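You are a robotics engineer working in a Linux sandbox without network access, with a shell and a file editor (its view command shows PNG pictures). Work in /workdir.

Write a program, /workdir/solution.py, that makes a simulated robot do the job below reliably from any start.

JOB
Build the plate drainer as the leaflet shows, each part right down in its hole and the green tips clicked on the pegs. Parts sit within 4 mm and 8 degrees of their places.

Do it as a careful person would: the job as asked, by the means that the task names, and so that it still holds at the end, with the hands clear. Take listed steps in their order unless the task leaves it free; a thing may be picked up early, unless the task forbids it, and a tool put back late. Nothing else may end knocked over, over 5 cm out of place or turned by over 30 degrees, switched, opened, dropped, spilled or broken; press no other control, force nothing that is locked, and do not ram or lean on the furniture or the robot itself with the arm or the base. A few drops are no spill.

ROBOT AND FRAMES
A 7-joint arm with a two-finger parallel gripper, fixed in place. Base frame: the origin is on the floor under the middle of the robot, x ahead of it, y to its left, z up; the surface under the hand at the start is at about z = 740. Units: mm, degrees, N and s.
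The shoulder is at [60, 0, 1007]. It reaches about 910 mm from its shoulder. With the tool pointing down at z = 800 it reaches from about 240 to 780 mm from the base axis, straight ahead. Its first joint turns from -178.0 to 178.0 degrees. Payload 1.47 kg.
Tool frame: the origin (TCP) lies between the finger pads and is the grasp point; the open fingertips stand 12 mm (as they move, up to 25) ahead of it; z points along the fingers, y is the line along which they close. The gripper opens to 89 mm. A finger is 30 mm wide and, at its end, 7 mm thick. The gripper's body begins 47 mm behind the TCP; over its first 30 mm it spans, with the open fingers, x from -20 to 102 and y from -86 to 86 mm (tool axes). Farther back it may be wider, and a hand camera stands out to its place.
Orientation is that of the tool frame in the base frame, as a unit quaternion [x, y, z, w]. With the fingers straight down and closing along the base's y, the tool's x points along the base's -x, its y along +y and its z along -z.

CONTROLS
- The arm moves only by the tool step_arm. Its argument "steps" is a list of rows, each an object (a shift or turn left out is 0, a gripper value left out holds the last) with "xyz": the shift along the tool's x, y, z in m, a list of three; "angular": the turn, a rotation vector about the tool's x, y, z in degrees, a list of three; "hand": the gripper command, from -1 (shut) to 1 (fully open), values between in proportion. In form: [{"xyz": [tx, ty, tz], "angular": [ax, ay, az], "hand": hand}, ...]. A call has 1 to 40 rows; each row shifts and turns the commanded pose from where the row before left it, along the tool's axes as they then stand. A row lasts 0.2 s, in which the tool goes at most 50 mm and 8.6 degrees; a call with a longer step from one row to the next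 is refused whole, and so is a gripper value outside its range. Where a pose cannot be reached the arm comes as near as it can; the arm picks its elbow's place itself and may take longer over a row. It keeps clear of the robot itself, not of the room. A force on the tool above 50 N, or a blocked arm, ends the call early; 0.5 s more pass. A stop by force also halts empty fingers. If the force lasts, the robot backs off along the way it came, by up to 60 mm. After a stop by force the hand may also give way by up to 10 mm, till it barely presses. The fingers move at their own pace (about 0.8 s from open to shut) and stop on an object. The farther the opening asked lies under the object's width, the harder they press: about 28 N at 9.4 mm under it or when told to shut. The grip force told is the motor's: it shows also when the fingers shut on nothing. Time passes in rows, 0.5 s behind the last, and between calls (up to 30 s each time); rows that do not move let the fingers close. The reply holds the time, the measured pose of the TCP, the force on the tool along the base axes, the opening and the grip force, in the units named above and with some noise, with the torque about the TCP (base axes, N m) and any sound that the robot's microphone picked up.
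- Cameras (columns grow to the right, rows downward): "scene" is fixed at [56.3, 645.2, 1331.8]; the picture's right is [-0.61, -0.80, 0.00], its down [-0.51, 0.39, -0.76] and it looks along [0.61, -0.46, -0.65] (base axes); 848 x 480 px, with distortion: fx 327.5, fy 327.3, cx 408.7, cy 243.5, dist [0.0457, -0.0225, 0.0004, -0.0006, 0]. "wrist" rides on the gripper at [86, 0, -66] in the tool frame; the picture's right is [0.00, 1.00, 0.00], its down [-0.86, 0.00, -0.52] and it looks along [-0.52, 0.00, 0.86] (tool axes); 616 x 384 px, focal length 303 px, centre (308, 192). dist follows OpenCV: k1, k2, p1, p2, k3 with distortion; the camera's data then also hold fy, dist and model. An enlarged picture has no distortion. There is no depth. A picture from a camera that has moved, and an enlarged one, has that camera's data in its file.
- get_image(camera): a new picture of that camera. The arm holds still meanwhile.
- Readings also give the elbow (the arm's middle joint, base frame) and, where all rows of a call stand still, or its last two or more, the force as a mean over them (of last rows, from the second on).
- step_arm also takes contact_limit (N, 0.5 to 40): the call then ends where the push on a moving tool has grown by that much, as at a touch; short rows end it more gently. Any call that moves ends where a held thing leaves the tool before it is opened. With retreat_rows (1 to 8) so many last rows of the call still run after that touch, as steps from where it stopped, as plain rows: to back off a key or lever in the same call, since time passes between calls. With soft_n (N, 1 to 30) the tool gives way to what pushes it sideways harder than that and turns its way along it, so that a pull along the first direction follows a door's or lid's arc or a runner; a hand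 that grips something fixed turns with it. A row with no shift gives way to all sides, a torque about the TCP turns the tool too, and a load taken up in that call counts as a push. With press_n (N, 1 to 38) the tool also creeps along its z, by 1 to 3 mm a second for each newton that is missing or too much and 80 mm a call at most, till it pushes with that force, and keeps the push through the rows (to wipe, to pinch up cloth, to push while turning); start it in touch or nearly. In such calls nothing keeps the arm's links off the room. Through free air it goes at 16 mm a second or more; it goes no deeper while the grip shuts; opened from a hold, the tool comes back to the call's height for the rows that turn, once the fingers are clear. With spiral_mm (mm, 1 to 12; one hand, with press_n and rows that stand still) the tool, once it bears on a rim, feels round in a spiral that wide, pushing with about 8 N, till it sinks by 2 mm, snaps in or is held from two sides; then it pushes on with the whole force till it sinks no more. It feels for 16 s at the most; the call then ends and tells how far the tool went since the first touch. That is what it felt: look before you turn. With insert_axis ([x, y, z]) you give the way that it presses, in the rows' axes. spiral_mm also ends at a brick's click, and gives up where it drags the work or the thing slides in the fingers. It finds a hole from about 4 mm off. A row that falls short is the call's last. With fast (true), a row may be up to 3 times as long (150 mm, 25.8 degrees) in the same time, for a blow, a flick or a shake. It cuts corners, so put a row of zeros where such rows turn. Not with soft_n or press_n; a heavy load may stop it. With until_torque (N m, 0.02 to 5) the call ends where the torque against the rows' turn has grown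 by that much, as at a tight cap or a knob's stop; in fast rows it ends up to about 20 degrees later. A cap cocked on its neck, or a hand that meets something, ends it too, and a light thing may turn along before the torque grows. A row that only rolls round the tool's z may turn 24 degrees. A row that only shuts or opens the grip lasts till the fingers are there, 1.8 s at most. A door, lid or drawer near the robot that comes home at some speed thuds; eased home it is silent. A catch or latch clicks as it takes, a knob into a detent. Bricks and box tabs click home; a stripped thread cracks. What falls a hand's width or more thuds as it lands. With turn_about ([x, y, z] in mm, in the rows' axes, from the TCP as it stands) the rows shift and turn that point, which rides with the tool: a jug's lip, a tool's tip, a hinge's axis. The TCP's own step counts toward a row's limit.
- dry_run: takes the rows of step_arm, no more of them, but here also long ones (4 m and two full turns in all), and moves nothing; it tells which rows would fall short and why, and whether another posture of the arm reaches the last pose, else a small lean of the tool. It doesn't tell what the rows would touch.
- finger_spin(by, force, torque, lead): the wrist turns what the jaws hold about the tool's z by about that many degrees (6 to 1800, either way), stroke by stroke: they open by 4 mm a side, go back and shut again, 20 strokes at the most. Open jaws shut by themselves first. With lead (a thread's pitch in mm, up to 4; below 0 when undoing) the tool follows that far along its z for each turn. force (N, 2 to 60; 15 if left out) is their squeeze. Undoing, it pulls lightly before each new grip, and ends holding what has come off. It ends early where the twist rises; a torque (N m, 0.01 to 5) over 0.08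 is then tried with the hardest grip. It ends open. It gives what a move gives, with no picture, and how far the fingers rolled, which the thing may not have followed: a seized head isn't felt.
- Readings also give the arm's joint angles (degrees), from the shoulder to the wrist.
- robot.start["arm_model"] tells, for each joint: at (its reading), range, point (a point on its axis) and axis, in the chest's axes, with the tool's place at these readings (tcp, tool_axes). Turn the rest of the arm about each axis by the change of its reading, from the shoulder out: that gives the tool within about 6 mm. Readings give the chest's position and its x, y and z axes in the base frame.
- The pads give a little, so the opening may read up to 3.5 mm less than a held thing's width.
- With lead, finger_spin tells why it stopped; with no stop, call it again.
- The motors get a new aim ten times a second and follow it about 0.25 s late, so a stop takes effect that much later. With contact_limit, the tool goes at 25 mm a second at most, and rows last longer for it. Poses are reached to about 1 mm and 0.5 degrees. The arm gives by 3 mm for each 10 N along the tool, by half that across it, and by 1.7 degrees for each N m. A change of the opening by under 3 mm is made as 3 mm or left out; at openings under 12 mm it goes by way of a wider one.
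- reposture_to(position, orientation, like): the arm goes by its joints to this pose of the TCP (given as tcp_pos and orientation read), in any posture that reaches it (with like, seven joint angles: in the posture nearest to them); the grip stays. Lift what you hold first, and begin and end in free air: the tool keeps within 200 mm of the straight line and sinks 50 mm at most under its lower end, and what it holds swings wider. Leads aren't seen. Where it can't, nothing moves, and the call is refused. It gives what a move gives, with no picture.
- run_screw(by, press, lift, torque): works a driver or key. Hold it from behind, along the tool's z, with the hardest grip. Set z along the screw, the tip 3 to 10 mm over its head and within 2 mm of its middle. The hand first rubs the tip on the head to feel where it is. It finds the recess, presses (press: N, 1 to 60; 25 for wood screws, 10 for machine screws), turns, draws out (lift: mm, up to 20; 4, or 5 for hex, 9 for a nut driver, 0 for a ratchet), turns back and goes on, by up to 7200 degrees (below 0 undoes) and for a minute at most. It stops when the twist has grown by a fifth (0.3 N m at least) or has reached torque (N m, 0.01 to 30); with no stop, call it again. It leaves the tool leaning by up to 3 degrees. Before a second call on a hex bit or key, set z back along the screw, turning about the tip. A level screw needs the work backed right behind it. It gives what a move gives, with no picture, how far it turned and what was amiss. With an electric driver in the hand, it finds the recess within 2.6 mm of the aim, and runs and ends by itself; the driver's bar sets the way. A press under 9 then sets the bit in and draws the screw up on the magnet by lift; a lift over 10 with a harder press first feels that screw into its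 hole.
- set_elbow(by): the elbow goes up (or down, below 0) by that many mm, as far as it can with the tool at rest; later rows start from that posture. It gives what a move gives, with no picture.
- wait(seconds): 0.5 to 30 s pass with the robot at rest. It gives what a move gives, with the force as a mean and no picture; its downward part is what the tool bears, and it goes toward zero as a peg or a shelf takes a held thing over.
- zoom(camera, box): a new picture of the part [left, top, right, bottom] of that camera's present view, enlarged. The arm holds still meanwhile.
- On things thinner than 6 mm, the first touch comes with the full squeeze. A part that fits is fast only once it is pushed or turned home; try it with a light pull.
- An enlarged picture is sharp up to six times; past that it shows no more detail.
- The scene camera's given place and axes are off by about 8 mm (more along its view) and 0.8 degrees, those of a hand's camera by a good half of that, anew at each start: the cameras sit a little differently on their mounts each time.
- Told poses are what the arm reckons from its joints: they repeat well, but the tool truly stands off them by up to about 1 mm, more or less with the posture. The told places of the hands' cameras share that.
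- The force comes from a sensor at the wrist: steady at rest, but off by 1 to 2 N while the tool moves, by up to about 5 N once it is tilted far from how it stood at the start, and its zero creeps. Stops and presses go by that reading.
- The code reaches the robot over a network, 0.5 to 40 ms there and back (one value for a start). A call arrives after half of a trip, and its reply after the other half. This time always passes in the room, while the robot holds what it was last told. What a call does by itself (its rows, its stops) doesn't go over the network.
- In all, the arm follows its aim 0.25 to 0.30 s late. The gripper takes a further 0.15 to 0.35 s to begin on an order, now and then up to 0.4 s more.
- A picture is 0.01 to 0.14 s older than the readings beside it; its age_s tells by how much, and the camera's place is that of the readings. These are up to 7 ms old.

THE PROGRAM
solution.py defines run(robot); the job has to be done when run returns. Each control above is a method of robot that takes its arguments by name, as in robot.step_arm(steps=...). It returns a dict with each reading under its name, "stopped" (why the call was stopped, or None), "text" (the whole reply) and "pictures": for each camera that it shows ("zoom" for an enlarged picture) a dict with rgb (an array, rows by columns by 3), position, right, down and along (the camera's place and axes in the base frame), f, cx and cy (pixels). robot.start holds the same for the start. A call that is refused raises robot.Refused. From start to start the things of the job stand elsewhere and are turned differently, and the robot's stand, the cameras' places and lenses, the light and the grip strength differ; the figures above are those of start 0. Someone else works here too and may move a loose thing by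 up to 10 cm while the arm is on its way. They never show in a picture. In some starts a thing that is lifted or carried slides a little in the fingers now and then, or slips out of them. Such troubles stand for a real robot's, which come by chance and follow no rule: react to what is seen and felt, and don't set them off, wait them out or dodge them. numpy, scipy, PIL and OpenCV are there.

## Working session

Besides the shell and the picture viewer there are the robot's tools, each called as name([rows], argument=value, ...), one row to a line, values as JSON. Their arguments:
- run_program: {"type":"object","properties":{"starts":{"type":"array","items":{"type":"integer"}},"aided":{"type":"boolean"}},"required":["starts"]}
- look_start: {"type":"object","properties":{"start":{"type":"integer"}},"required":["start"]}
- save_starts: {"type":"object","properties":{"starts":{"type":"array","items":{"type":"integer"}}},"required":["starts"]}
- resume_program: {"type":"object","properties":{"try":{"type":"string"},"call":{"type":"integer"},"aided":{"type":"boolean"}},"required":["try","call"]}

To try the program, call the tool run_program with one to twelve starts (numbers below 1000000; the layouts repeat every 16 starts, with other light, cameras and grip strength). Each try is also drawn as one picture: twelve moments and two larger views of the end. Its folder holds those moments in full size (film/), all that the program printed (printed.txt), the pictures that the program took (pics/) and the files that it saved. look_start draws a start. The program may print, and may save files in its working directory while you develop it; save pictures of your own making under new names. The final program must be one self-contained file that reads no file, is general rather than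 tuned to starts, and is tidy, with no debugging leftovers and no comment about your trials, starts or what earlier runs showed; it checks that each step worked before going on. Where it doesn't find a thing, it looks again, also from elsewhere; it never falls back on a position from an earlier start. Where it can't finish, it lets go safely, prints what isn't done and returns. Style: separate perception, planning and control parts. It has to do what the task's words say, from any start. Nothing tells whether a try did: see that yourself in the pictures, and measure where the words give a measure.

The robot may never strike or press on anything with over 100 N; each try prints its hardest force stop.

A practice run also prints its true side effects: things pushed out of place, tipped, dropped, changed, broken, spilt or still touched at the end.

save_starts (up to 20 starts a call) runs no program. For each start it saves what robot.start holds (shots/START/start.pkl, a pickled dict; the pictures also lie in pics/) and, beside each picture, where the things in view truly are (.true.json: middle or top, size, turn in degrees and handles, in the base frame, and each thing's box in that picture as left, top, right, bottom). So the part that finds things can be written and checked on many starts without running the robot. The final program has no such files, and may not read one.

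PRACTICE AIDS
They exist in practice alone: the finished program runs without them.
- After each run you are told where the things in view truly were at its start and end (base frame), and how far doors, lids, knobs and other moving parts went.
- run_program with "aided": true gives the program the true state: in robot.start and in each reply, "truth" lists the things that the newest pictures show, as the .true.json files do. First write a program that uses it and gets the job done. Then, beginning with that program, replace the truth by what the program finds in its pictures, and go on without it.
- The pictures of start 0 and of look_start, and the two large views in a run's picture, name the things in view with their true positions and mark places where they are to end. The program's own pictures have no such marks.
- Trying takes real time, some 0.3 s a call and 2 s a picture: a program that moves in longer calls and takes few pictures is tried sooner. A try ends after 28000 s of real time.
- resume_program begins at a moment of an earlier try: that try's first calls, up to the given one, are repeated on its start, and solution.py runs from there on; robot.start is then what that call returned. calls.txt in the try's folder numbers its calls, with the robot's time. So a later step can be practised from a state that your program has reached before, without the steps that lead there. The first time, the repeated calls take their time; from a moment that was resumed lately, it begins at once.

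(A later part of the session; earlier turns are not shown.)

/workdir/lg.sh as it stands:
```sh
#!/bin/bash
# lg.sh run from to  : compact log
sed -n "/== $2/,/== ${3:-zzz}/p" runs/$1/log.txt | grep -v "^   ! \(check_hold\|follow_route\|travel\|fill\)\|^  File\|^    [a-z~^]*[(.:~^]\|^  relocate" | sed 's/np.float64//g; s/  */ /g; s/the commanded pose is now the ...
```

```bash
cd /workdir && W=150 ./lg.sh 040_start147 'pot' | grep -v "thud\|hunt" | head -36
```

```text
== pot t 547.6 # 390
 inspect 0.92 [ 223. -380. -7.] [ 0.99 -0.14 -0. ] 
 plan 8.8 lean 30 twist 20 grasp 33 stop [-128. -312. 3.] cpu 6.2
 confirm q 0.94 moved [ 0.03 -0.29 -0.16] tilt 90.5
 #403 580.1 ['stopped in row 4: the held thing left the tool; '] [789.5, 196.6, 871.3] [0.1, 0.7, 0.1] 0.0
 ! try_travel Lost('the pot was lost')
 strays 3 [(0.89, 216, -379, -6, 91, ''), (0.28, 173, -288, -8, 90, 'X')]
 inspect 0.92 [ 216. -378. -7.] [ 0.96 -0.26 -0. ] 
 -> pot [ 216. -378. -7.] 90 missing 0 
 plan 7.8 lean 33 twist 17 grasp 16 stop [-128. -312. 3.] cpu 6.4
 confirm q 0.96 moved [0.02 0.08 0.14] tilt 89.8
 ! try_travel Lost('the pot was lost')
 strays 3 [(0.25, 199, -256, -6, 91, ''), (0.19, 178, -312, -9, 91, 'X'), (0.18, 75, -473, -6, 91, 'X')]
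 strays 3 [(0.85, 176, -581, -6, 90, ''), (0.37, 252, -166, -6, 92, '')]
 inspect 0.93 [ 176. -581. -6.] [ 0.89 -0.46 -0.01] 
 -> pot [ 176. -581. -6.] 90 missing 0 
 no plan
 strays 3 [(0.86, 176, -581, -7, 90, '')]
 inspect 0.94 [ 175. -580. -7.] [ 0.89 -0.46 -0.01] 
 -> pot [ 175. -580. -7.] 91 missing 0 
 no plan
 strays 3 [(0.91, 176, -580, -6, 91, '')]
 inspect 0.93 [ 176. -580. -6.] [ 0.89 -0.46 -0.01] 
 -> pot [ 176. -580. -6.] 91 missing 0 
 no plan
 strays 3 [(0.91, 175, -581, -6, 90, '')]
 inspect 0.91 [ 176. -580. -6.] [ 0.89 -0.46 -0.01] 
 -> pot [ 176. -580. -6.] 91 missing 0 
 no plan
 strays 3 [(0.9, 175, -581, -6, 90, '')]
 inspect 0.92 [ 176. -580. -6.] [ 0.89 -0.46 -0.01] 
 -> pot [ 176. -580. -6.] 91 missing 0 
 no plan
 strays 3 [(0.91, 176, -580, -6, 90, '')]
 inspect 0.96 [ 176. -580. -6.] [ 0.89 -0.46 -0.02] 
 -> pot [ 176. -580. -6.] 91 missing 0 
```

View /workdir/runs/040_start147/film.png

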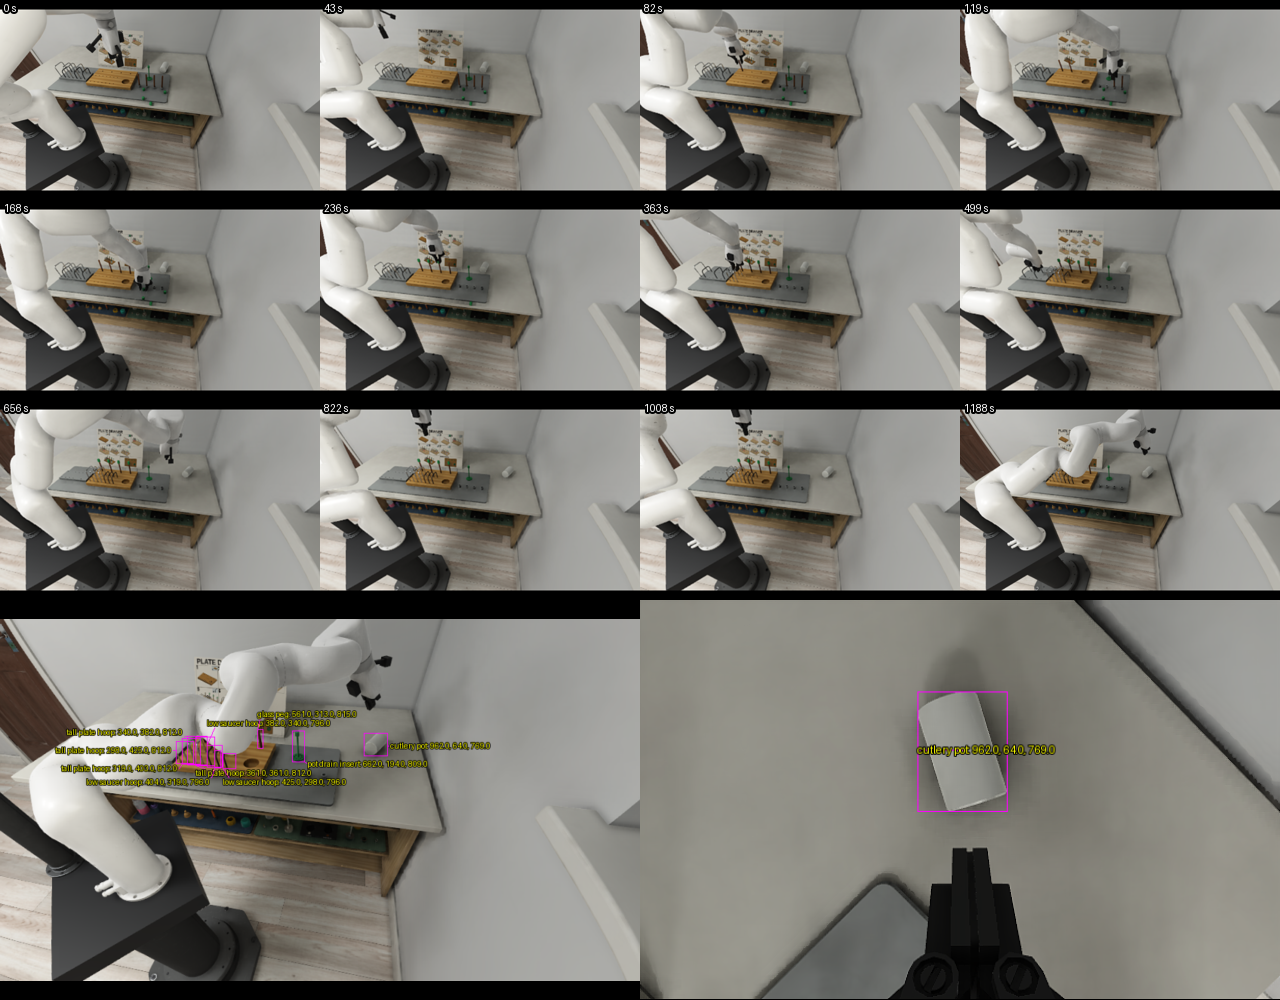

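```bash
cd /workdir && wc -l src/*.py && cat build.sh && cat src/40_planning.py
```

```text
   211 src/10_geometry.py
   267 src/20_kit.py
   611 src/30_perception.py
   444 src/40_planning.py
   180 src/50_control.py
   227 src/60_job.py
   401 src/70_build.py
  2341 total
#!/bin/bash
# build.sh [devtail.py]
cd /workdir; cat src/*.py > sol.py; cat sol.py $1 > solution.py; python3 -m py_compile solution.py
# =============================================================================
# Planning
# =============================================================================

STAND_OFF = 70.0
LOOK_GAP = 24.0  # how high a part is held over its seat, for the camera to see both
EASY, AWKWARD, LAST_RESORT = 3.0, 7.0, 35.0


class Kinematics:
    """The arm's joints, to tell beforehand which poses it reaches at ease."""

    def __init__(self, start):
        model, chest = start["arm_model"], pose_from(start["chest axes"], start["chest position"])
        self.zero, self.limits = np.array(model["at"]), np.array(model["range"])
        self.points = place(chest, model["point"])
        self.axes = unit(np.array(model["axis"]) @ chest[:3, :3].T)
        self.home = chest @ pose_from(model["tool_axes"], model["tcp"])
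        self.shoulder = self.points[0]

    def forward(self, joints):
        """The tool's poses, and the joints' axes and points."""
        moved, axes, points = np.tile(np.eye(4), (len(joints), 1, 1)), [], []
        for axis, point, angles in zip(self.axes, self.points, (joints - self.zero).T):
            axes.append(moved[:, :3, :3] @ axis)
            points.append(place(moved, point))
            moved = moved @ shift(point) @ turn(axis, angles) @ shift(-point)
        return moved @ self.home, np.stack(axes, 1), np.stack(points, 1)

    def bearing(self, tools):
        return heading(origin(tools) - self.shoulder)

    def twist(self, tools):
        """How far the hand is turned from having its camera outward."""
        return wrap(yaw_and_lean(tools)[0] - self.bearing(tools))

    def solve(self, tools):
        """Joint angles with the elbow up, the strain of each posture (inf: out of reach), and
        balls round the forearm."""
        joints = np.tile([0.0, 10, 0, 100, 0, 80, 0], (len(tools), 1))
        joints[:, 0], joints[:, 6] = self.bearing(tools), -self.twist(tools)
        for step in range(30):
            poses, axes, points = self.forward(joints)
            miss = np.hstack([(origin(tools) - origin(poses)) / 5, turn_of(tools @ inverse(poses))])
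            slopes = np.concatenate([np.radians(np.cross(axes, origin(poses)[:, None] - points)) / 5, axes], 2)
            elbow_up = np.eye(7)[2] * (0.01 if step < 20 else 0.0)
            matrix = slopes @ np.swapaxes(slopes, 1, 2) + np.diag(elbow_up + (0.02 if step < 8 else 0.002))
            change = np.linalg.solve(matrix, slopes @ miss[..., None] - (elbow_up * joints)[..., None])[..., 0]
            joints += change / np.maximum(1, abs(change).max(1, keepdims=True) / 25)
            joints = np.clip(joints, self.limits[:, 0] + 4, self.limits[:, 1] - 4)
            joints[:, 3] = np.clip(joints[:, 3], 34, 168)
        strain = (np.maximum(0, 55 - joints[:, 3]) / 10 + np.maximum(0, joints[:, 3] - 150) / 10
                  + np.maximum(0, abs(joints[:, 6]) - 110) / 25 + np.maximum(0, abs(joints[:, 4]) - 60) / 40
                  + np.maximum(0, 25 - joints[:, 5]) / 25 + abs(joints[:, 2]) / 40)
        strain[length(miss) > 0.3] = np.inf
        forearm = np.stack([points[:, 4] + (points[:, 3] - points[:, 4]) * share for share in (0, 0.2, 0.4)], 1)
        return joints, strain, forearm


def yaw_and_lean(tools):
    """A tool's orientation as a heading with the fingers down, then a lean (a rotation vector)."""
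    lean = swing(-Z, axis_z(tools))
    return heading((turn(-lean) @ tools)[..., :3, 0]), lean


def tool_poses(positions, yaws, leans):
    return shift(positions) @ turn(leans) @ turn(Z, yaws) @ DOWN


def straight(start, goal, step=45.0, spin=None):
    """Poses along a straight way, without the first. The hand turns by spin, else the short way."""
    (yaw, lean), (last_yaw, last_lean) = yaw_and_lean(start), yaw_and_lean(goal)
    spin = wrap(last_yaw - yaw) if spin is None else spin
    way = origin(goal) - origin(start)
    count = int(max(length(way) / step, (abs(spin) + length(last_lean - lean)) / 8.0)) + 1
    shares = np.arange(1, count + 1)[:, None] / count
    return tool_poses(origin(start) + shares * way, yaw + shares[:, 0] * spin, lean + shares * (last_lean - lean))


def looking_at(target, distances, yaws, tilts):
    """Tool poses that have the target in the middle of what the camera sees beyond the fingers."""
    tools = turn(Z, yaws) @ DOWN @ turn(Y, tilts)
    spots = np.asarray(distances, float)[..., None] * unit(np.array([0, -0.16, 1.0]))
    return shift(target - origin(tools @ CAMERA_IN_TOOL @ shift(spots))) @ tools


def box_edges(boxes, step):
    points = []
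    for low, high in boxes:
        grid = lattice(*[span(a, b, step) for a, b in zip(low, high)])
        points.append(grid[(np.isclose(grid, low) | np.isclose(grid, high)).sum(1) >= 2])
    return np.vstack(points)


class Slab:
    """A box-shaped obstacle."""

    def __init__(self, pose, low, high):
        self.pose, self.low, self.high = pose, np.array(low, float), np.array(high, float)

    def distance(self, points):
        return box_distance(place(inverse(self.pose), points), self.low, self.high)

    def top_at(self, points):
        """The height of its top over or under the points; -inf beside it."""
        local = place(inverse(self.pose), points)[..., :2]
        inside = ((local > self.low[:2]) & (local < self.high[:2])).all(-1)
        return np.where(inside, self.pose[2, 3] + self.high[2], -np.inf)

    def seam(self):
        """Balls along the edges on which it stands, where a thin shadow runs."""
        corners = lattice(*zip(self.low[:2], self.high[:2]), self.low[2:])[[0, 1, 3, 2, 0]]
        return balls_along(place(self.pose, corners), 1.5)


class BoardSlab(Slab):
    """The board, with the recess for the pot, into which a small part may fall."""

    def __init__(self, pose):
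        super().__init__(pose, (*-BOARD_HALF, -BOARD_THICKNESS), (*BOARD_HALF, 0))

    def within_recess(self, points):
        """How far the points lie inside the recess's wall and over its floor."""
        local = place(inverse(self.pose), points) - (*POT_SEAT, -HOLE_DEPTH)
        return RECESS_RADIUS - length(local[..., :2]), local[..., 2]

    def distance(self, points):
        return np.maximum(super().distance(points), np.minimum(*self.within_recess(points)))

    def top_at(self, points):
        return super().top_at(points) - HOLE_DEPTH * (self.within_recess(points)[0] > 0)


class Part:
    """One part: where it is, and the seat it has been put in. A stray has fallen or been moved."""

    def __init__(self, kind, pose, stray=False):
        self.kind, self.pose, self.seat = kind, pose, None
        self.stray, self.seen_closely = stray, False

    @property
    def upright(self):
        return axis_z(self.pose)[2] > 0.9

    @property
    def in_holder(self):
        return self.kind in HELD_UPRIGHT and self.upright

    @property
    def middle(self):
        return place(self.pose, self.kind.middle)

    def balls(self):
        return np.column_stack([place(self.pose, self.kind.balls[:, :3]), self.kind.balls[:, 3]])


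def balls_of(parts):
    return np.vstack([np.zeros((0, 4))] + [part.balls() for part in parts])


class Room:
    """What is known of the table and the things on it."""

    def __init__(self, kinematics, level):
        self.kinematics = kinematics
        self.board = None
        self.table_level = level
        self.supports, self.fixtures, self.parts = [], [], []
        self.column = Slab(shift(kinematics.shoulder), (-85, -85, -400), (85, 85, 90))

    def slabs(self):
        table = Slab(np.eye(4), (-3000, -3000, 0), (3000, 3000, self.table_level))
        return [table, self.column] + self.supports + self.fixtures

    def level_at(self, points):
        """The height of what a thing at these places would rest on."""
        return np.max([slab.top_at(points) for slab in self.supports], axis=0, initial=self.table_level)

    def settled(self, kind, pose):
        """The pose raised out of its support, into which a fit may reach a little."""
        balls = Part(kind, pose).balls()
        depths = self.level_at(balls[:, :3]) - balls[:, 2] + balls[:, 3]
        return shift(depths[depths < 7].max(initial=0) * Z) @ pose

    def laid_flat(self, kind, pose):
        """A hoop's pose made flat on its support, if it is nearly so; else None."""
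        centres, middle = place(pose, kind.balls[:, :3]), place(pose, kind.middle)
        levels, normal = self.level_at(centres), pose[:3, 1] * np.sign(pose[2, 1])
        level = levels.max()
        if (levels > level - 1).mean() < 0.65 or abs(centres[:, 2] - level - WIRE / 2).max() > 8:
            return None
        return shift((*middle[:2], level + WIRE / 2)) @ turn(swing(normal, Z)) @ shift(-middle) @ pose

    def spots(self, centre, radius, step):
        """Places round the centre at which a thing may rest; near a step, on both levels."""
        offsets = lattice(span(-radius, radius, step), span(-radius, radius, step), [0])
        spots = centre + offsets[length(offsets) <= radius]
        levels = self.level_at(spots + circle(step + 4, 0, 6)[:, None])
        low, high = (np.column_stack([spots[:, :2], level]) for level in (levels.min(0), levels.max(0)))
        return np.vstack([low, high[high[:, 2] > low[:, 2]]])

    def perches(self):
        """Poses of a tip that hangs cocked on the top of a seated peg."""
        tops = [part.pose @ shift((PEG.height - 4) * Z) for part in self.parts if part.seat and part.kind is PEG]
        near, leans = (-4, 0, 4), span(-45, 45, 15)
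        return np.reshape([variants(top, top, near, near, near, leans, leans) for top in tops], (-1, 4, 4))

    def roominess(self, spots, but):
        """How far round each spot the ground is level and bare. The table ends soon behind the mat's near side."""
        balls = self.balls(but)
        gaps = [(length(spots[:, None, :2] - balls[:, :2]) - balls[:, 3]).min(1, initial=np.inf)]
        gaps += [slab.distance(spots + 10 * Z) for slab in self.fixtures]
        gaps += [abs(box_distance(place(inverse(slab.pose), spots)[:, :2], slab.low[:2], slab.high[:2]))
                 for slab in self.supports]
        return np.min(gaps + [place(inverse(self.supports[0].pose), spots)[:, 0] + MAT_HALF[0]], axis=0)

    def move_board(self, pose):
        """The board has been pushed, and with it all that is seated."""
        for part in self.parts:
            if part.seat:
                part.pose = pose @ inverse(self.board) @ part.pose
        self.board = self.supports[1].pose = pose

    def is_taken(self, kind, pose):
        """Whether a part at this pose would lie in a known one that it could be mistaken for."""
        balls = Part(kind, pose).balls()
        others = balls_of(part for part in self.parts if kind.colour in (None, part.kind.colour))
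        gaps = length(balls[:, None, :3] - others[:, :3]) - balls[:, 3:] - others[:, 3]
        return (gaps < -4).any() or (gaps < 3).any(1).mean() > 0.5

    def balls(self, but=None):
        return balls_of(part for part in self.parts if part is not but)

    def hand_clearance(self, tools, opening, but=None):
        """The least gap between the hand and everything else. All but the pads count 3 mm larger."""
        boxes = np.concatenate([finger_boxes(opening), BODY_BOXES])
        boxes[2:] += np.array([[-3.0], [3.0]])
        points = place(tools, np.vstack([box_edges(boxes[:2], 8.0), box_edges(boxes[2:], 40.0)]))
        gaps = np.min([slab.distance(points).min(-1) for slab in self.slabs()], axis=0)
        balls = self.balls(but)
        balls = balls[length(balls[:, None, :3] - origin(tools)).min(1) < 220]
        if len(balls):
            local = place(inverse(tools), balls[:, :3])
            for low, high in boxes:
                gaps = np.minimum(gaps, (box_distance(local, low, high) - balls[:, 3]).min(-1))
        return gaps

    def ball_clearance(self, centres, radii, but=None):
        """The least gap between each set of balls and everything else."""
        gaps = np.min([(slab.distance(centres) - radii).min(-1) for slab in self.slabs()], axis=0)
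        balls = self.balls(but)
        for index, some in enumerate(centres):
            near = balls[length(balls[:, :3] - some.mean(0)) < 150]
            if len(near):
                gaps[index] = min(gaps[index], ((length(near[:, None, :3] - some) - radii).T - near[:, 3]).min())
        return gaps

    def clearance(self, tools, opening, held, in_tool):
        """The least gap between the hand, with the part that it may hold, and everything else."""
        gaps = self.hand_clearance(tools, opening, held)
        if held:
            centres = place(tools @ in_tool, held.kind.balls[:, :3])
            gaps = np.minimum(gaps, self.ball_clearance(centres, held.kind.balls[:, 3], held))
        return gaps

    def hides(self, point, tools, but):
        """For each tool pose, whether something stands between the camera and the point."""
        sights = point + span(0.1, 0.9, 0.05)[:, None] * (origin(tools @ CAMERA_IN_TOOL) - point)[:, None]
        return self.ball_clearance(sights, 5.0, but) < 0

    def arm_strain(self, tools, but=None):
        """The cost of holding the tool there: inf if it is out of reach or the forearm hits something."""
        _, strain, forearm = self.kinematics.solve(tools)
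        strain[self.ball_clearance(forearm, 55.0, but) < 5] = np.inf
        return strain

    def costs(self, ways, opening, but=None, least=0.8):
        """The cost of each way, given as a few tool poses that must all be free and in reach."""
        costs = np.where((axis_z(ways[:, 0])[:, 2] < 0.1) & (abs(self.kinematics.twist(ways[:, 0])) < 165),
                         0.0, np.inf)
        for stage in range(ways.shape[1]):
            open_ = np.isfinite(costs)
            if open_.any():
                gaps = self.hand_clearance(shift(1.5 * Z) @ ways[open_, stage], opening, but)
                costs[open_] += np.where(gaps < least, np.inf, np.maximum(0, 8 - gaps) / 8)
        open_ = np.isfinite(costs)
        if open_.any():
            strain = self.arm_strain(ways[open_].reshape(-1, 4, 4), but)
            costs[open_] += strain.reshape(-1, ways.shape[1]).max(1)
        return costs

    def way_out(self, tool, opening, held, in_tool):
        """The shift that draws a part out of its holder, or from among what it lies in, so that it can be lifted."""
        if held.in_holder:
            return 30 * axis_z(held.pose)

        def freedom(way):
            path = np.vstack([span(0.1, 1, 0.07)[:, None] * way, way + np.outer(span(6, 90, 6), Z)])
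            return min(0.5, self.clearance(shift(path) @ tool, opening, held, in_tool).min()) - length(way[:2]) / 100

        if freedom(30 * Z) > 0:
            return 30 * Z
        directions = np.vstack([circle(1, 1.5, 8), circle(1, 0.4, 12), np.outer((1, -1), axis_z(held.pose))])
        return max([30 * Z] + [reach * way for way in unit(directions) for reach in (25, 50, 90) if way[2] > -0.1],
                   key=freedom)

    def route(self, start, twist, goal, opening, held=None, in_tool=None):
        """The lowest free way from start to goal, as legs of tool poses; or None."""
        kinematics = self.kinematics
        spin = kinematics.twist(goal) - twist + wrap(kinematics.bearing(goal) - kinematics.bearing(start))

        def raised(pose, level, inward):
            toward = (kinematics.shoulder - origin(pose)) * (1, 1, 0)
            return shift(Z * max(0, level - pose[2, 3]) + unit(toward) * inward * (length(toward) > 550)) @ pose

        at_ends = self.clearance(np.stack([start, goal]), opening, held, in_tool)
        levels = min(start[2, 3], goal[2, 3]) + np.arange(0, 330, 30)
        # Away from the two ends the gap has to widen: briskly, if there is such a way.
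        for widening, level, inward in lattice((0.2, 0.02), levels, (0, 90)):
            first, last = raised(start, level, inward), raised(goal, level, inward)
            poses = np.concatenate([straight(start, first, 12.0), straight(first, last, 20.0, spin),
                                    straight(last, goal, 12.0)])
            ways = length(origin(poses) - origin(np.stack([start, goal]))[:, None])
            slack = 0.5 if widening > 0.1 else np.maximum(0.5, at_ends - 2)
            needed = np.minimum(12, ((at_ends - slack)[:, None] + widening * ways).min(0))
            ahead = (ways[0] > 70) & (abs(kinematics.twist(poses)) < 165)
            if ((self.clearance(poses, opening, held, in_tool) >= needed).all()
                    and np.isfinite(self.arm_strain(np.r_[poses[ahead][::2], [goal]], held)).all()):
                legs = [straight(start, first), straight(first, last, spin=spin), straight(last, goal)]
                return [leg for leg, (a, b) in zip(legs, ((start, first), (first, last), (last, goal)))
                        if not np.allclose(a, b)]
        return None

    def viewpoint(self, tool, target, distance, opening, earlier=(), axis=None):
        """A tool pose from which the camera sees the target: near the present one, but from
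        another direction than the earlier ones, and along the axis if there is one."""
        yaws, tilts, ranges = lattice(np.arange(0, 360, 20), (-30, -15, 0, 15, 30), (distance, distance + 70)).T
        tools = looking_at(target, ranges, yaws, tilts)
        sights = target - origin(tools @ CAMERA_IN_TOOL)
        costs = (self.costs(tools[:, None], opening, least=25.0) + (ranges - distance) / 70
                 + abs(self.kinematics.twist(tools) - self.kinematics.twist(tool)) / 120 + abs(tilts - 5) / 60)
        for eye in earlier:
            costs += np.maximum(0, 35 - angle_between(sights, target - eye)) / 6
        if axis is not None:
            costs += 15 * np.maximum(0, 0.7 - abs(unit(sights) @ axis))
        return tools[costs.argmin()] if np.isfinite(costs.min()) else None


class Plan:
    """How a part is picked up; with a stopover, it is put down there to be taken anew."""

    def __init__(self, cost=np.inf, grasp=None, tool=None):
        self.cost, self.grasp, self.tool, self.stopover = cost, grasp, tool, None


class Planner:
    """Chooses how to hold one part; it shuns the tool poses at which picking up has failed."""

    def __init__(self, room, part, failed=()):
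        self.room, self.part, self.failed, self.known = room, part, failed, {}

    def hold(self, pose, grasp, lift=40.0, least=0.8):
        """The cheapest way to have the part at that pose in this grasp, lift included."""
        key = (pose.tobytes(), grasp)
            room, kind = self.room, self.part.kind
            tools = pose @ kind.spins @ grasp.pose
            ways = np.stack([tools, tools @ shift(-35 * Z), tools @ shift(-STAND_OFF * Z), shift(lift * Z) @ tools], 1)
            costs = room.costs(ways, grasp.opening, self.part, least)
            for tool in self.failed:
                miss = inverse(tool) @ tools
                costs += 3.0 * ((length(origin(miss)) < 12) & (length(turn_of(miss)) < 25))
            for foot in place(pose, kind.feet) + (lift - LOOK_GAP) * Z:
                costs += 1.0 * room.hides(foot, ways[:, 3], self.part)
            if kind is TIP:
                costs += 3.0 * room.hides(place(pose, kind.middle), ways[:, 2], self.part)
            self.known[key] = Plan(costs.min(), grasp, tools[costs.argmin()])

    def carry(self, start, goal, lift=40.0, seating=False):
        """The cheapest grasp that suits both poses."""
        best = Plan()
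        for grasp in self.part.kind.grasps:
            cost = grasp.cost + seating * grasp.poor_view
            if cost < best.cost:
                pick = self.hold(start, grasp)
                if cost + pick.cost < best.cost:
                    cost += pick.cost + self.hold(goal, grasp, lift).cost
                    best = Plan(cost, grasp, pick.tool) if cost < best.cost else best
        return best

    def free_spots(self, roomy):
        """A few places on the mat or beyond its ends: in easy reach, and if possible so many mm clear all round."""
        room, mat = self.room, self.room.supports[0]
        spots = place(mat.pose, lattice(span(-120, 120, 12), span(-600, 600, 12), [0]))
        spots[:, 2] = room.level_at(spots)
        spots = spots[spots[:, 2] < mat.pose[2, 3] + 1]
        reach = length((spots - room.kinematics.shoulder)[:, :2])
        costs = (abs(reach - 500) / 100 + length(spots - self.part.middle) / 600
                 + np.maximum(0, roomy - room.roominess(spots, self.part)) / 10)
        for _ in range(5):
            spot = spots[costs.argmin()]
            costs[length(spots - spot) < 110] = np.inf
            yield spot

    def resting_on(self, spot, poses):
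        """The poses, shifted to rest with their lowest point on the spot, as far as it has room for them."""
        kind = self.part.kind
        for pose in poses:
            lowest = (place(pose, kind.balls[:, :3])[:, 2] - kind.balls[:, 3]).min()
            pose = shift(spot - (*place(pose, kind.middle)[:2], lowest)) @ pose
            if (self.room.roominess(place(pose, kind.balls[:, :3]), self.part) > kind.balls[:, 3] + 3).all():
                yield pose

    def asides(self, pose):
        """Poses on free spots for a part that hangs at that pose, and may topple when it is let go."""
        for spot in self.free_spots(self.part.kind.height):
            yield from self.resting_on(spot, turn(Z, (0, 60, -60, 120, -120)) @ pose)

    def plan(self, home, lift):
        part, kind = self.part, self.part.kind
        best = self.carry(part.pose, home, lift, seating=True)
        stances = [kind.standing] * (kind not in HELD_UPRIGHT) + list(turn(Z, np.arange(0, 360, 45)) @ kind.lying)
        for index, spot in enumerate(self.free_spots(kind.size + 5)):
            if best.cost < (2.5 if index else 1) * AWKWARD:
                break
            for stopover in self.resting_on(spot, stances):
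                cost = self.carry(stopover, home, lift, seating=True).cost
                if cost < best.cost - AWKWARD / 2:
                    # Fingers that reach under a thin part have to let go of it a little above the mat.
                    stopover = shift((0, 0, 0 if kind.round else 9)) @ stopover
                    first = self.carry(part.pose, stopover)
                    if cost + first.cost < best.cost:
                        best, first.stopover = first, stopover
                        best.cost += cost
        # Wherever it topples from a free spot, it will be easier to take than here.
        for stopover in self.asides(part.pose) if best.grasp is None else ():
            best = self.carry(part.pose, stopover)
            if best.grasp:
                best.stopover, best.cost = stopover, best.cost + LAST_RESORT
                break
        return best
```

```bash
cd /workdir && cat src/70_build.py
```

```text
class Builder(Surveyor):
    """Fetches the parts and puts them in their seats."""

    def __init__(self, robot):
        super().__init__(robot)
        self.to_do, self.failed_picks = leaflet_steps(), []

    def mouth_of(self, seat):
        """The frame of a seat's mouth, upright."""
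        host = seat.host.part.pose if seat.host else self.room.board
        return shift(place(host, seat.mouth)) @ turn(Z, heading(self.room.board[:3, 0]))

    def home_of(self, seat):
        return self.mouth_of(seat) @ shift(-seat.depth * Z)

    # ---- taking and leaving

    def choose(self, seat):
        """A loose part for the seat, and how to take it: a stray, as it may be in the way; else the nearest,
        unless another is much easier."""
        if self.missing(seat.kind):
            self.hunt(seat.kind, origin(self.arm.aim))
        loose = [part for part in self.room.parts if part.kind is seat.kind and part.seat is None]
        loose.sort(key=lambda part: (not part.stray, not part.upright, length(part.middle - origin(self.room.board))))
        best = None, Plan()
        for part in loose:
            if not (part.upright or part.seen_closely or self.inspect(part) > GOOD_FIT):
                raise Lost(part)
            plan = Planner(self.room, part, self.failed_picks).plan(self.home_of(seat), seat.depth + LOOK_GAP)
            best = (part, plan) if plan.cost < best[1].cost else best
            if plan.cost < (LAST_RESORT if part.stray else EASY):
                break
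        if best[0] is None:
            raise Lost(loose[0]) if loose else Trouble(f"no {seat.kind.name} could be found")
        return best

    def close_in(self, tool, part, grasp):
        """Brings the open fingers round a part; False if they meet something on the way."""
        arm = self.arm
        if not arm.move(tool @ shift(-40 * Z), contact_limit=TOUCH):
            return False
        arm.tare()
        if grasp.width > 12 or part.upright:
            return arm.move(tool, 10.0, contact_limit=TOUCH)
        # A thin part that lies is only gripped well with the fingertips right down on its support, or well past it.
        if not arm.move(shift(3 * Z) @ tool, 10.0, contact_limit=TOUCH):
            return False
        arm.press(2.0, 7.0)
        return True

    def take(self, part, plan):
        """Grips a part; False if the hand can't get there, or a last look shows that it has no room."""
        arm, grasp = self.arm, plan.grasp
        in_part = inverse(part.pose) @ plan.tool
        self.straighten(40)
        arm.grip(grasp.opening)
        self.failed_picks.append(plan.tool)
        if not self.try_travel(plan.tool @ shift(-STAND_OFF * Z)):
            return False
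        self.confirm(part)
        tool = part.pose @ in_part
        way_in = shift(2 * Z) @ tool @ shift(np.outer((0, -20, -40), Z))
        if self.room.hand_clearance(way_in, grasp.opening, part).min() < 0:
            return False
        if not (self.close_in(tool, part, grasp) and abs(arm.grip(0.0) - grasp.width + 1) < 3):
            arm.grip(grasp.opening)
            arm.move(tool @ shift(-STAND_OFF * Z))
            raise Lost(part)
        self.failed_picks.pop()
        # The fingers draw the part to their middle; across them it stays where it was.
        self.in_tool = shift(origin(inverse(arm.pose) @ tool) * (1, 0, 1)) @ inverse(in_part)
        self.held, self.grasp = part, grasp
        return True

    def lift_out(self):
        tool = self.arm.aim
        self.carry(shift(self.room.way_out(tool, self.grasp.width, self.held, self.in_tool)) @ tool, 10.0)

    def let_go(self):
        arm = self.arm
        self.held.pose, self.held.seen_closely, self.held = self.held_pose, False, None
        arm.grip(self.grasp.opening)
        arm.move(arm.aim @ shift(-STAND_OFF * Z), 20.0)

    def best_spin(self, pose, lift):
        """The turn of the held part about its own axis that suits that pose best, or None if none does."""
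        grasp = Grasp(inverse(self.in_tool), self.grasp.width, self.grasp.opening)
        plan = Planner(self.room, self.held).hold(pose, grasp, lift, least=-3.0)
        return inverse(pose) @ plan.tool @ self.in_tool if np.isfinite(plan.cost) else None

    def note_touch(self, depth):
        """The held part rests on something, and so not that deep in it, as was thought."""
        self.in_tool = inverse(self.arm.pose) @ shift(depth * Z) @ self.held_pose

    def put_down(self, pose):
        spin = self.best_spin(pose, 40.0)
        pose = pose if spin is None else pose @ spin
        self.travel(shift(LOOK_GAP * Z) @ pose @ inverse(self.in_tool))
        self.arm.tare()
        self.look_in_hand([self.camera.look_at(self.held_points(), 10.0)])
        self.carry(shift(6 * Z) @ pose @ inverse(self.in_tool), contact_limit=TOUCH)
        self.arm.press(2.5, 20.0)
        self.check_hold()
        if self.held.kind.round:
            self.note_touch(pose[2, 3] - self.held_pose[2, 3])
        self.let_go()

    def set_aside(self):
        """Lowers the held part on a free spot as it hangs, and returns it."""
        part = self.held
        for pose in Planner(self.room, part).asides(self.held_pose):
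            if self.best_spin(pose, 40.0) is not None:
                self.put_down(pose)
                return part
        raise Trouble(f"there is no room to put the {part.kind.name} down")

    # ---- seating

    def held_points(self):
        return place(self.held_pose, self.held.kind.balls[:, :3])

    def look_in_hand(self, views, doubt=1.0):
        """Finds how the held part lies in the fingers."""
        tool, pose = self.arm.pose, self.held_pose
        rod, across = pose[:3, :3] @ self.grasp.rod, tool[:3, 1]
        pads = pose_from([rod, across, np.cross(rod, across)], place(pose, self.grasp.point))
        squeeze = max(0.0, 1 - (self.arm.opening + 0.5) / self.grasp.width) if self.held.kind is TIP else 0.0
        fit = fit_in_hand(self.held.kind, views, pose, pads, doubt, squeeze)
        if fit.quality < GOOD_FIT + 0.05:
            fit = fit_in_hand(self.held.kind, views + [self.camera.look()], pose, pads, doubt, squeeze)
        self.in_tool = inverse(tool) @ fit.pose
        return fit

    def fit_seated(self, seat, views, rise):
        """Fits the part in a seat, which may stand proud by up to rise."""
        home = self.home_of(seat)
        pivot = shift(origin(seat.host.part.pose) - origin(home)) @ home if seat.host else home
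        return fit_in_seat(seat.kind, views, home, pivot, None if seat.kind is TIP else self.mouth_of(seat)[2, 3], rise)

    def fit_bearer(self, seat, views):
        """Fits what a seat is on: the board or another part."""
        if seat.host:
            return self.fit_seated(seat.host, views, PROUD if len(views) > 1 else 0)
        return refine(BOARD, views, self.room.board, (2, 2, 0.7, 0.01, 0.01, 0.1), self.mouth_of(seat))

    def look_at_mouth(self, seat, views):
        fit = self.fit_bearer(seat, views)
        if fit.quality < CLEAR_FIT and self.track_board([self.camera.look()]):
            fit = self.fit_bearer(seat, views)
        if fit.quality < POOR_FIT:
            return self.mouth_of(seat)
        if seat.host:
            seat.host.part.pose = fit.pose
        return shift(place(fit.pose, seat.mouth)) @ turn(Z, heading(fit.pose[:3, 0]))

    def look_from_beside(self, tool, seat):
        """Where the camera would look at a part's mouth too flatly to tell its distance: a picture of it
        from a little to one side."""
        mouth = origin(self.mouth_of(seat))
        if seat.host and angle_between(origin(tool @ CAMERA_IN_TOOL) - mouth, Z) > 55:
            for beside in shift(15 * Z) @ tool @ shift(np.outer((40, -40), Y)):
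                if self.room.clearance(beside[None], self.grasp.width, self.held, self.in_tool)[0] > 8:
                    if self.try_travel(beside):
                        return [self.camera.look_at(mouth[None], 35.0)]
        return []

    def line_up(self, seat, mouth, doubt):
        """Holds the part over the mouth and looks at both, anew if the part has slid far in the fingers.
        Returns the mouth's frame and the part's turn in it."""
        kind = self.held.kind
        for _ in range(3):
            spin = self.best_spin(self.home_of(seat), seat.depth + LOOK_GAP)
            if spin is None:
                raise Lost(self.set_aside())
            tool = mouth @ shift(LOOK_GAP * Z) @ spin @ inverse(self.in_tool)
            side_views = self.look_from_beside(tool, seat)
            if not self.try_travel(tool):
                raise Lost(self.set_aside())
            expected = self.held_pose
            ends = np.vstack([place(mouth, kind.feet), place(expected, kind.feet)])
            views = [self.camera.look_at(np.vstack([ends, self.held_points()]), 14.0)]
            if kind is PEG:
                views.append(self.camera.look_at(ends, 14.0))
            self.look_in_hand(views, doubt)
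            slid = inverse(expected) @ self.held_pose
            if length(origin(slid)) < 8 and length(turn_of(slid)) < 4:
                break
        return self.look_at_mouth(seat, views + side_views), spin

    def sunk(self, mouth):
        """How far the held part is in the mouth."""
        return -place(inverse(mouth) @ self.held_pose, self.held.kind.feet)[:, 2].min()

    def push_home(self, seat, mouth, snaps):
        """Pushes a part that has entered its seat; tells whether it is felt, or a tip heard, to be right down."""
        arm = self.arm

        def is_home():
            return arm.snaps > snaps if seat.kind is TIP else self.sunk(mouth) > seat.depth - PROUD

        if seat.depth - self.sunk(mouth) > 40:
            arm.move(shift((self.sunk(mouth) - seat.depth + 5) * Z) @ arm.aim, 10.0, contact_limit=TOUCH)
        for force in CLICK_PUSHES if seat.kind is TIP else PUSHES:
            arm.press(force, seat.depth - self.sunk(mouth) + 3)
            if is_home():
                break
        arm.ease()
        return is_home()

    def check_peg(self, seat, mouth):
        """A light push takes a tip right down only if its peg is gone, or was put in the wrong way up after a fall."""
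        peg, beyond = seat.host.part, self.sunk(mouth) - seat.depth
        if beyond > 8 or (peg.stray and beyond > -PROUD):
            self.carry(shift((self.sunk(mouth) + LOOK_GAP) * Z) @ self.arm.pose, 10.0)
            self.set_aside()
            raise Lost(peg) if beyond > 8 else UpsideDown(f"{seat.host.name} stands on its head")

    def check_pot(self, seat):
        """Looks from above whether the pot is open for its insert."""
        views = self.look_from_round(origin(self.mouth_of(seat)), 250, 1, 45, Z)
        fit = self.fit_seated(seat.host, views, 0) if views else None
        if fit and fit.quality > POOR_FIT and is_reversed(POT, views, fit.pose):
            raise UpsideDown("the pot stands on its head")

    def look_from_high(self, seat):
        """A part that has been picked up lying may have swung in the fingers: finds out, well above its seat."""
        spin = self.best_spin(self.home_of(seat), seat.depth + LOOK_GAP)
        if spin is not None and self.try_travel(self.mouth_of(seat) @ shift(100 * Z) @ spin @ inverse(self.in_tool)):
            self.look_in_hand([self.camera.look_at(self.held_points(), 25.0)])

    def insert(self, seat):
        """Brings the held part over its seat and feels its way in; tells whether it was felt to be right down."""
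        arm, mouth, doubt, snaps = self.arm, self.mouth_of(seat), 1.0, self.arm.snaps
        # How deep a part has to be to be pushed on, and to be left there. A tip that has caught on its peg
        # would draw the peg out if it were lifted again.
        caught, entered = (1.8, 0.0) if seat.kind is TIP else (3.5, 0.55 * seat.depth)
        for asides in PECKS:
            mouth, spin = self.line_up(seat, mouth, doubt)
            arm.tare()
            for aside in asides:
                for height in (10, 5, 2.5):
                    self.carry(mouth @ shift((*aside, height)) @ spin @ inverse(self.in_tool))
                arm.press(FIRM_FEEL if seat.kind is TIP else FEEL, 8.0)
                self.check_hold()
                if seat.kind is TIP and arm.snaps == snaps:
                    self.check_peg(seat, mouth)
                if self.sunk(mouth) > caught or arm.snaps > snaps:
                    home = self.push_home(seat, mouth, snaps)
                    if arm.snaps > snaps or entered < self.sunk(mouth) < seat.depth + 8:
                        return home
                if seat.host is None and self.sunk(mouth) < entered:
                    self.note_touch(self.sunk(mouth))
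                    doubt = 0.3
                self.carry(shift((10 + max(0.0, self.sunk(mouth))) * Z) @ arm.pose)
        raise Lost(self.set_aside())

    def click_with_fingertips(self, seat):
        """Pushes on a tip that the grip alone did not click; tells whether it is down now."""
        arm, snaps, part = self.arm, self.arm.snaps, seat.part
        on_top = Grasp(shift((TIP.height + 12) * Z) @ DOWN @ shift(-fingertip(0.0) * Z), 0.0, 0.0)
        arm.grip(0.0)
        self.travel(Planner(self.room, part).hold(self.home_of(seat) @ shift(8 * Z), on_top).tool)
        arm.tare()
        arm.press(FEEL, 30.0)
        for force in FINGERTIP_PUSHES:
            arm.press(force, 5.0)
            top = place(arm.pose, fingertip(0.0) * Z)[2] - place(self.home_of(seat), TIP.height * Z)[2]
            if arm.snaps > snaps or top < 0:
                break
        arm.ease()
        arm.move(shift(STAND_OFF * Z) @ arm.aim, 20.0)
        return arm.snaps > snaps or abs(top) < PROUD

    def rise_in_seat(self, seat, views, felt_home):
        """How far the pictures show a part to stand proud of its seat; inf if they don't show it there.
        If it was felt to be down, it has the benefit of the doubt."""
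        down, free = (self.fit_seated(seat, views, rise) for rise in (0, 20))
        fit = down if down.quality + 0.03 * felt_home > free.quality else free
        if fit.quality < FAIR_FIT:
            return np.inf
        seat.part.pose = fit.pose
        return fit.pose[2, 3] - self.home_of(seat)[2, 3]

    def check_seat(self, seat, felt_home):
        """Looks whether a part is down in its seat, or a tip on its peg: from here, and if in doubt from
        two more sides."""
        part = seat.part
        allowed = seat.depth + 3 if part.kind is TIP else PROUD * (1 + felt_home)
        rise = self.rise_in_seat(seat, [self.camera.look_at(part.balls()[:, :3], 15.0)], felt_home)
        if rise > allowed:
            views = self.look_from_round(part.middle, 200 + part.kind.size, 2, part.kind.size + 15)
            rise = self.rise_in_seat(seat, views, felt_home)
        if rise == np.inf:
            raise Lost(part)
        return rise <= allowed

    def stand_upright(self, seat):
        """A tall hoop has play in its holes, and may tip to one side as it is let go. Sets it on its feet
        again, each time a little more to the other side; tells whether it is still down in its holes."""
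        part, home, aside = seat.part, self.home_of(seat), 0.0
        for _ in range(10):
            lean = turn_of(inverse(home) @ part.pose)[0]
            if abs(lean) < SLIGHT_LEAN:
                break
            part.pose = shift((home[2, 3] - part.pose[2, 3]) * Z) @ part.pose
            plan = Planner(self.room, part).carry(part.pose, home)
            with suppress(Lost):
                if plan.grasp:
                    self.take(part, plan)
            if not self.held:
                break
            aside += np.copysign(0.3, lean)
            self.carry(home @ shift((0, aside, 0.5)) @ inverse(self.in_tool), 3.0)
            self.arm.press(PUSHES[0], 3.0)
            self.arm.ease()
            self.let_go()
            if not self.check_seat(seat, True):
                return False
        return True

    def try_seat(self, seat):
        """One go at a seat; tells whether it is filled now."""
        if seat.kind is INSERT:
            self.check_pot(seat)
        part, plan = self.choose(seat)
        if not self.take(part, plan):
            return False
        self.lift_out()
        if plan.stopover is not None:
            self.put_down(plan.stopover)
            return False
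        try:
            if not part.upright:
                self.look_from_high(seat)
            felt_home = self.insert(seat)
            self.let_go()
        except Lost:
            # If it has slipped out right over its seat, it may have dropped in.
            if length((part.middle - origin(self.home_of(seat)))[:2]) > 8:
                raise
            felt_home = False
            self.arm.move(self.arm.aim @ shift(-STAND_OFF * Z), 20.0)
        part.seat, seat.part = seat, part
        if seat.kind is not TIP:
            return self.check_seat(seat, felt_home) and (seat.kind is not TALL_HOOP or self.stand_upright(seat))
        for _ in range(3):
            self.check_seat(seat, felt_home)
            if felt_home or self.click_with_fingertips(seat):
                return True
        raise Trouble(f"{seat.name} does not click")

    def turn_over(self, seat):
        """Takes a part out and puts it in the other way up."""
        part, seat.part = seat.part, None
        part.pose, part.seat, part.seen_closely = part.pose @ part.kind.inverted, None, True
        self.fill(seat)

    def fill(self, seat):
        self.failed_picks = []
        for _ in range(10):
            lost = None
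            try:
                if self.try_seat(seat):
                    return
            except Lost as trouble:
                lost = trouble.part
            except UpsideDown:
                self.turn_over(seat.host)
            if seat.part:
                seat.part.seat, seat.part = None, None
            if lost:
                self.relocate(lost)
                if lost.seat:
                    self.fill(lost.seat)
        raise Trouble(f"{seat.name} could not be put in")

    def build(self):
        self.survey()
        while self.to_do:
            self.fill(self.to_do[0])
            del self.to_do[0]

    def withdraw(self):
        """Sets down what is still held, if need be right where the hand is, and lifts the hand clear."""
        if self.held:
            with suppress(Trouble):
                self.set_aside()
        if self.held:
            self.arm.move(shift((self.room.table_level - self.arm.aim[2, 3]) * Z) @ self.arm.aim, contact_limit=TOUCH)
            self.let_go()
        self.arm.move(shift(100 * Z) @ self.arm.aim)


def run(robot):
    builder = Builder(robot)
    try:
        builder.build()
        print("The plate drainer is built.")
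    except (Trouble, robot.Refused) as trouble:
        print(f"Stopped: {trouble}. Not done: {', '.join(seat.name for seat in builder.to_do)}.")
    builder.withdraw()
```

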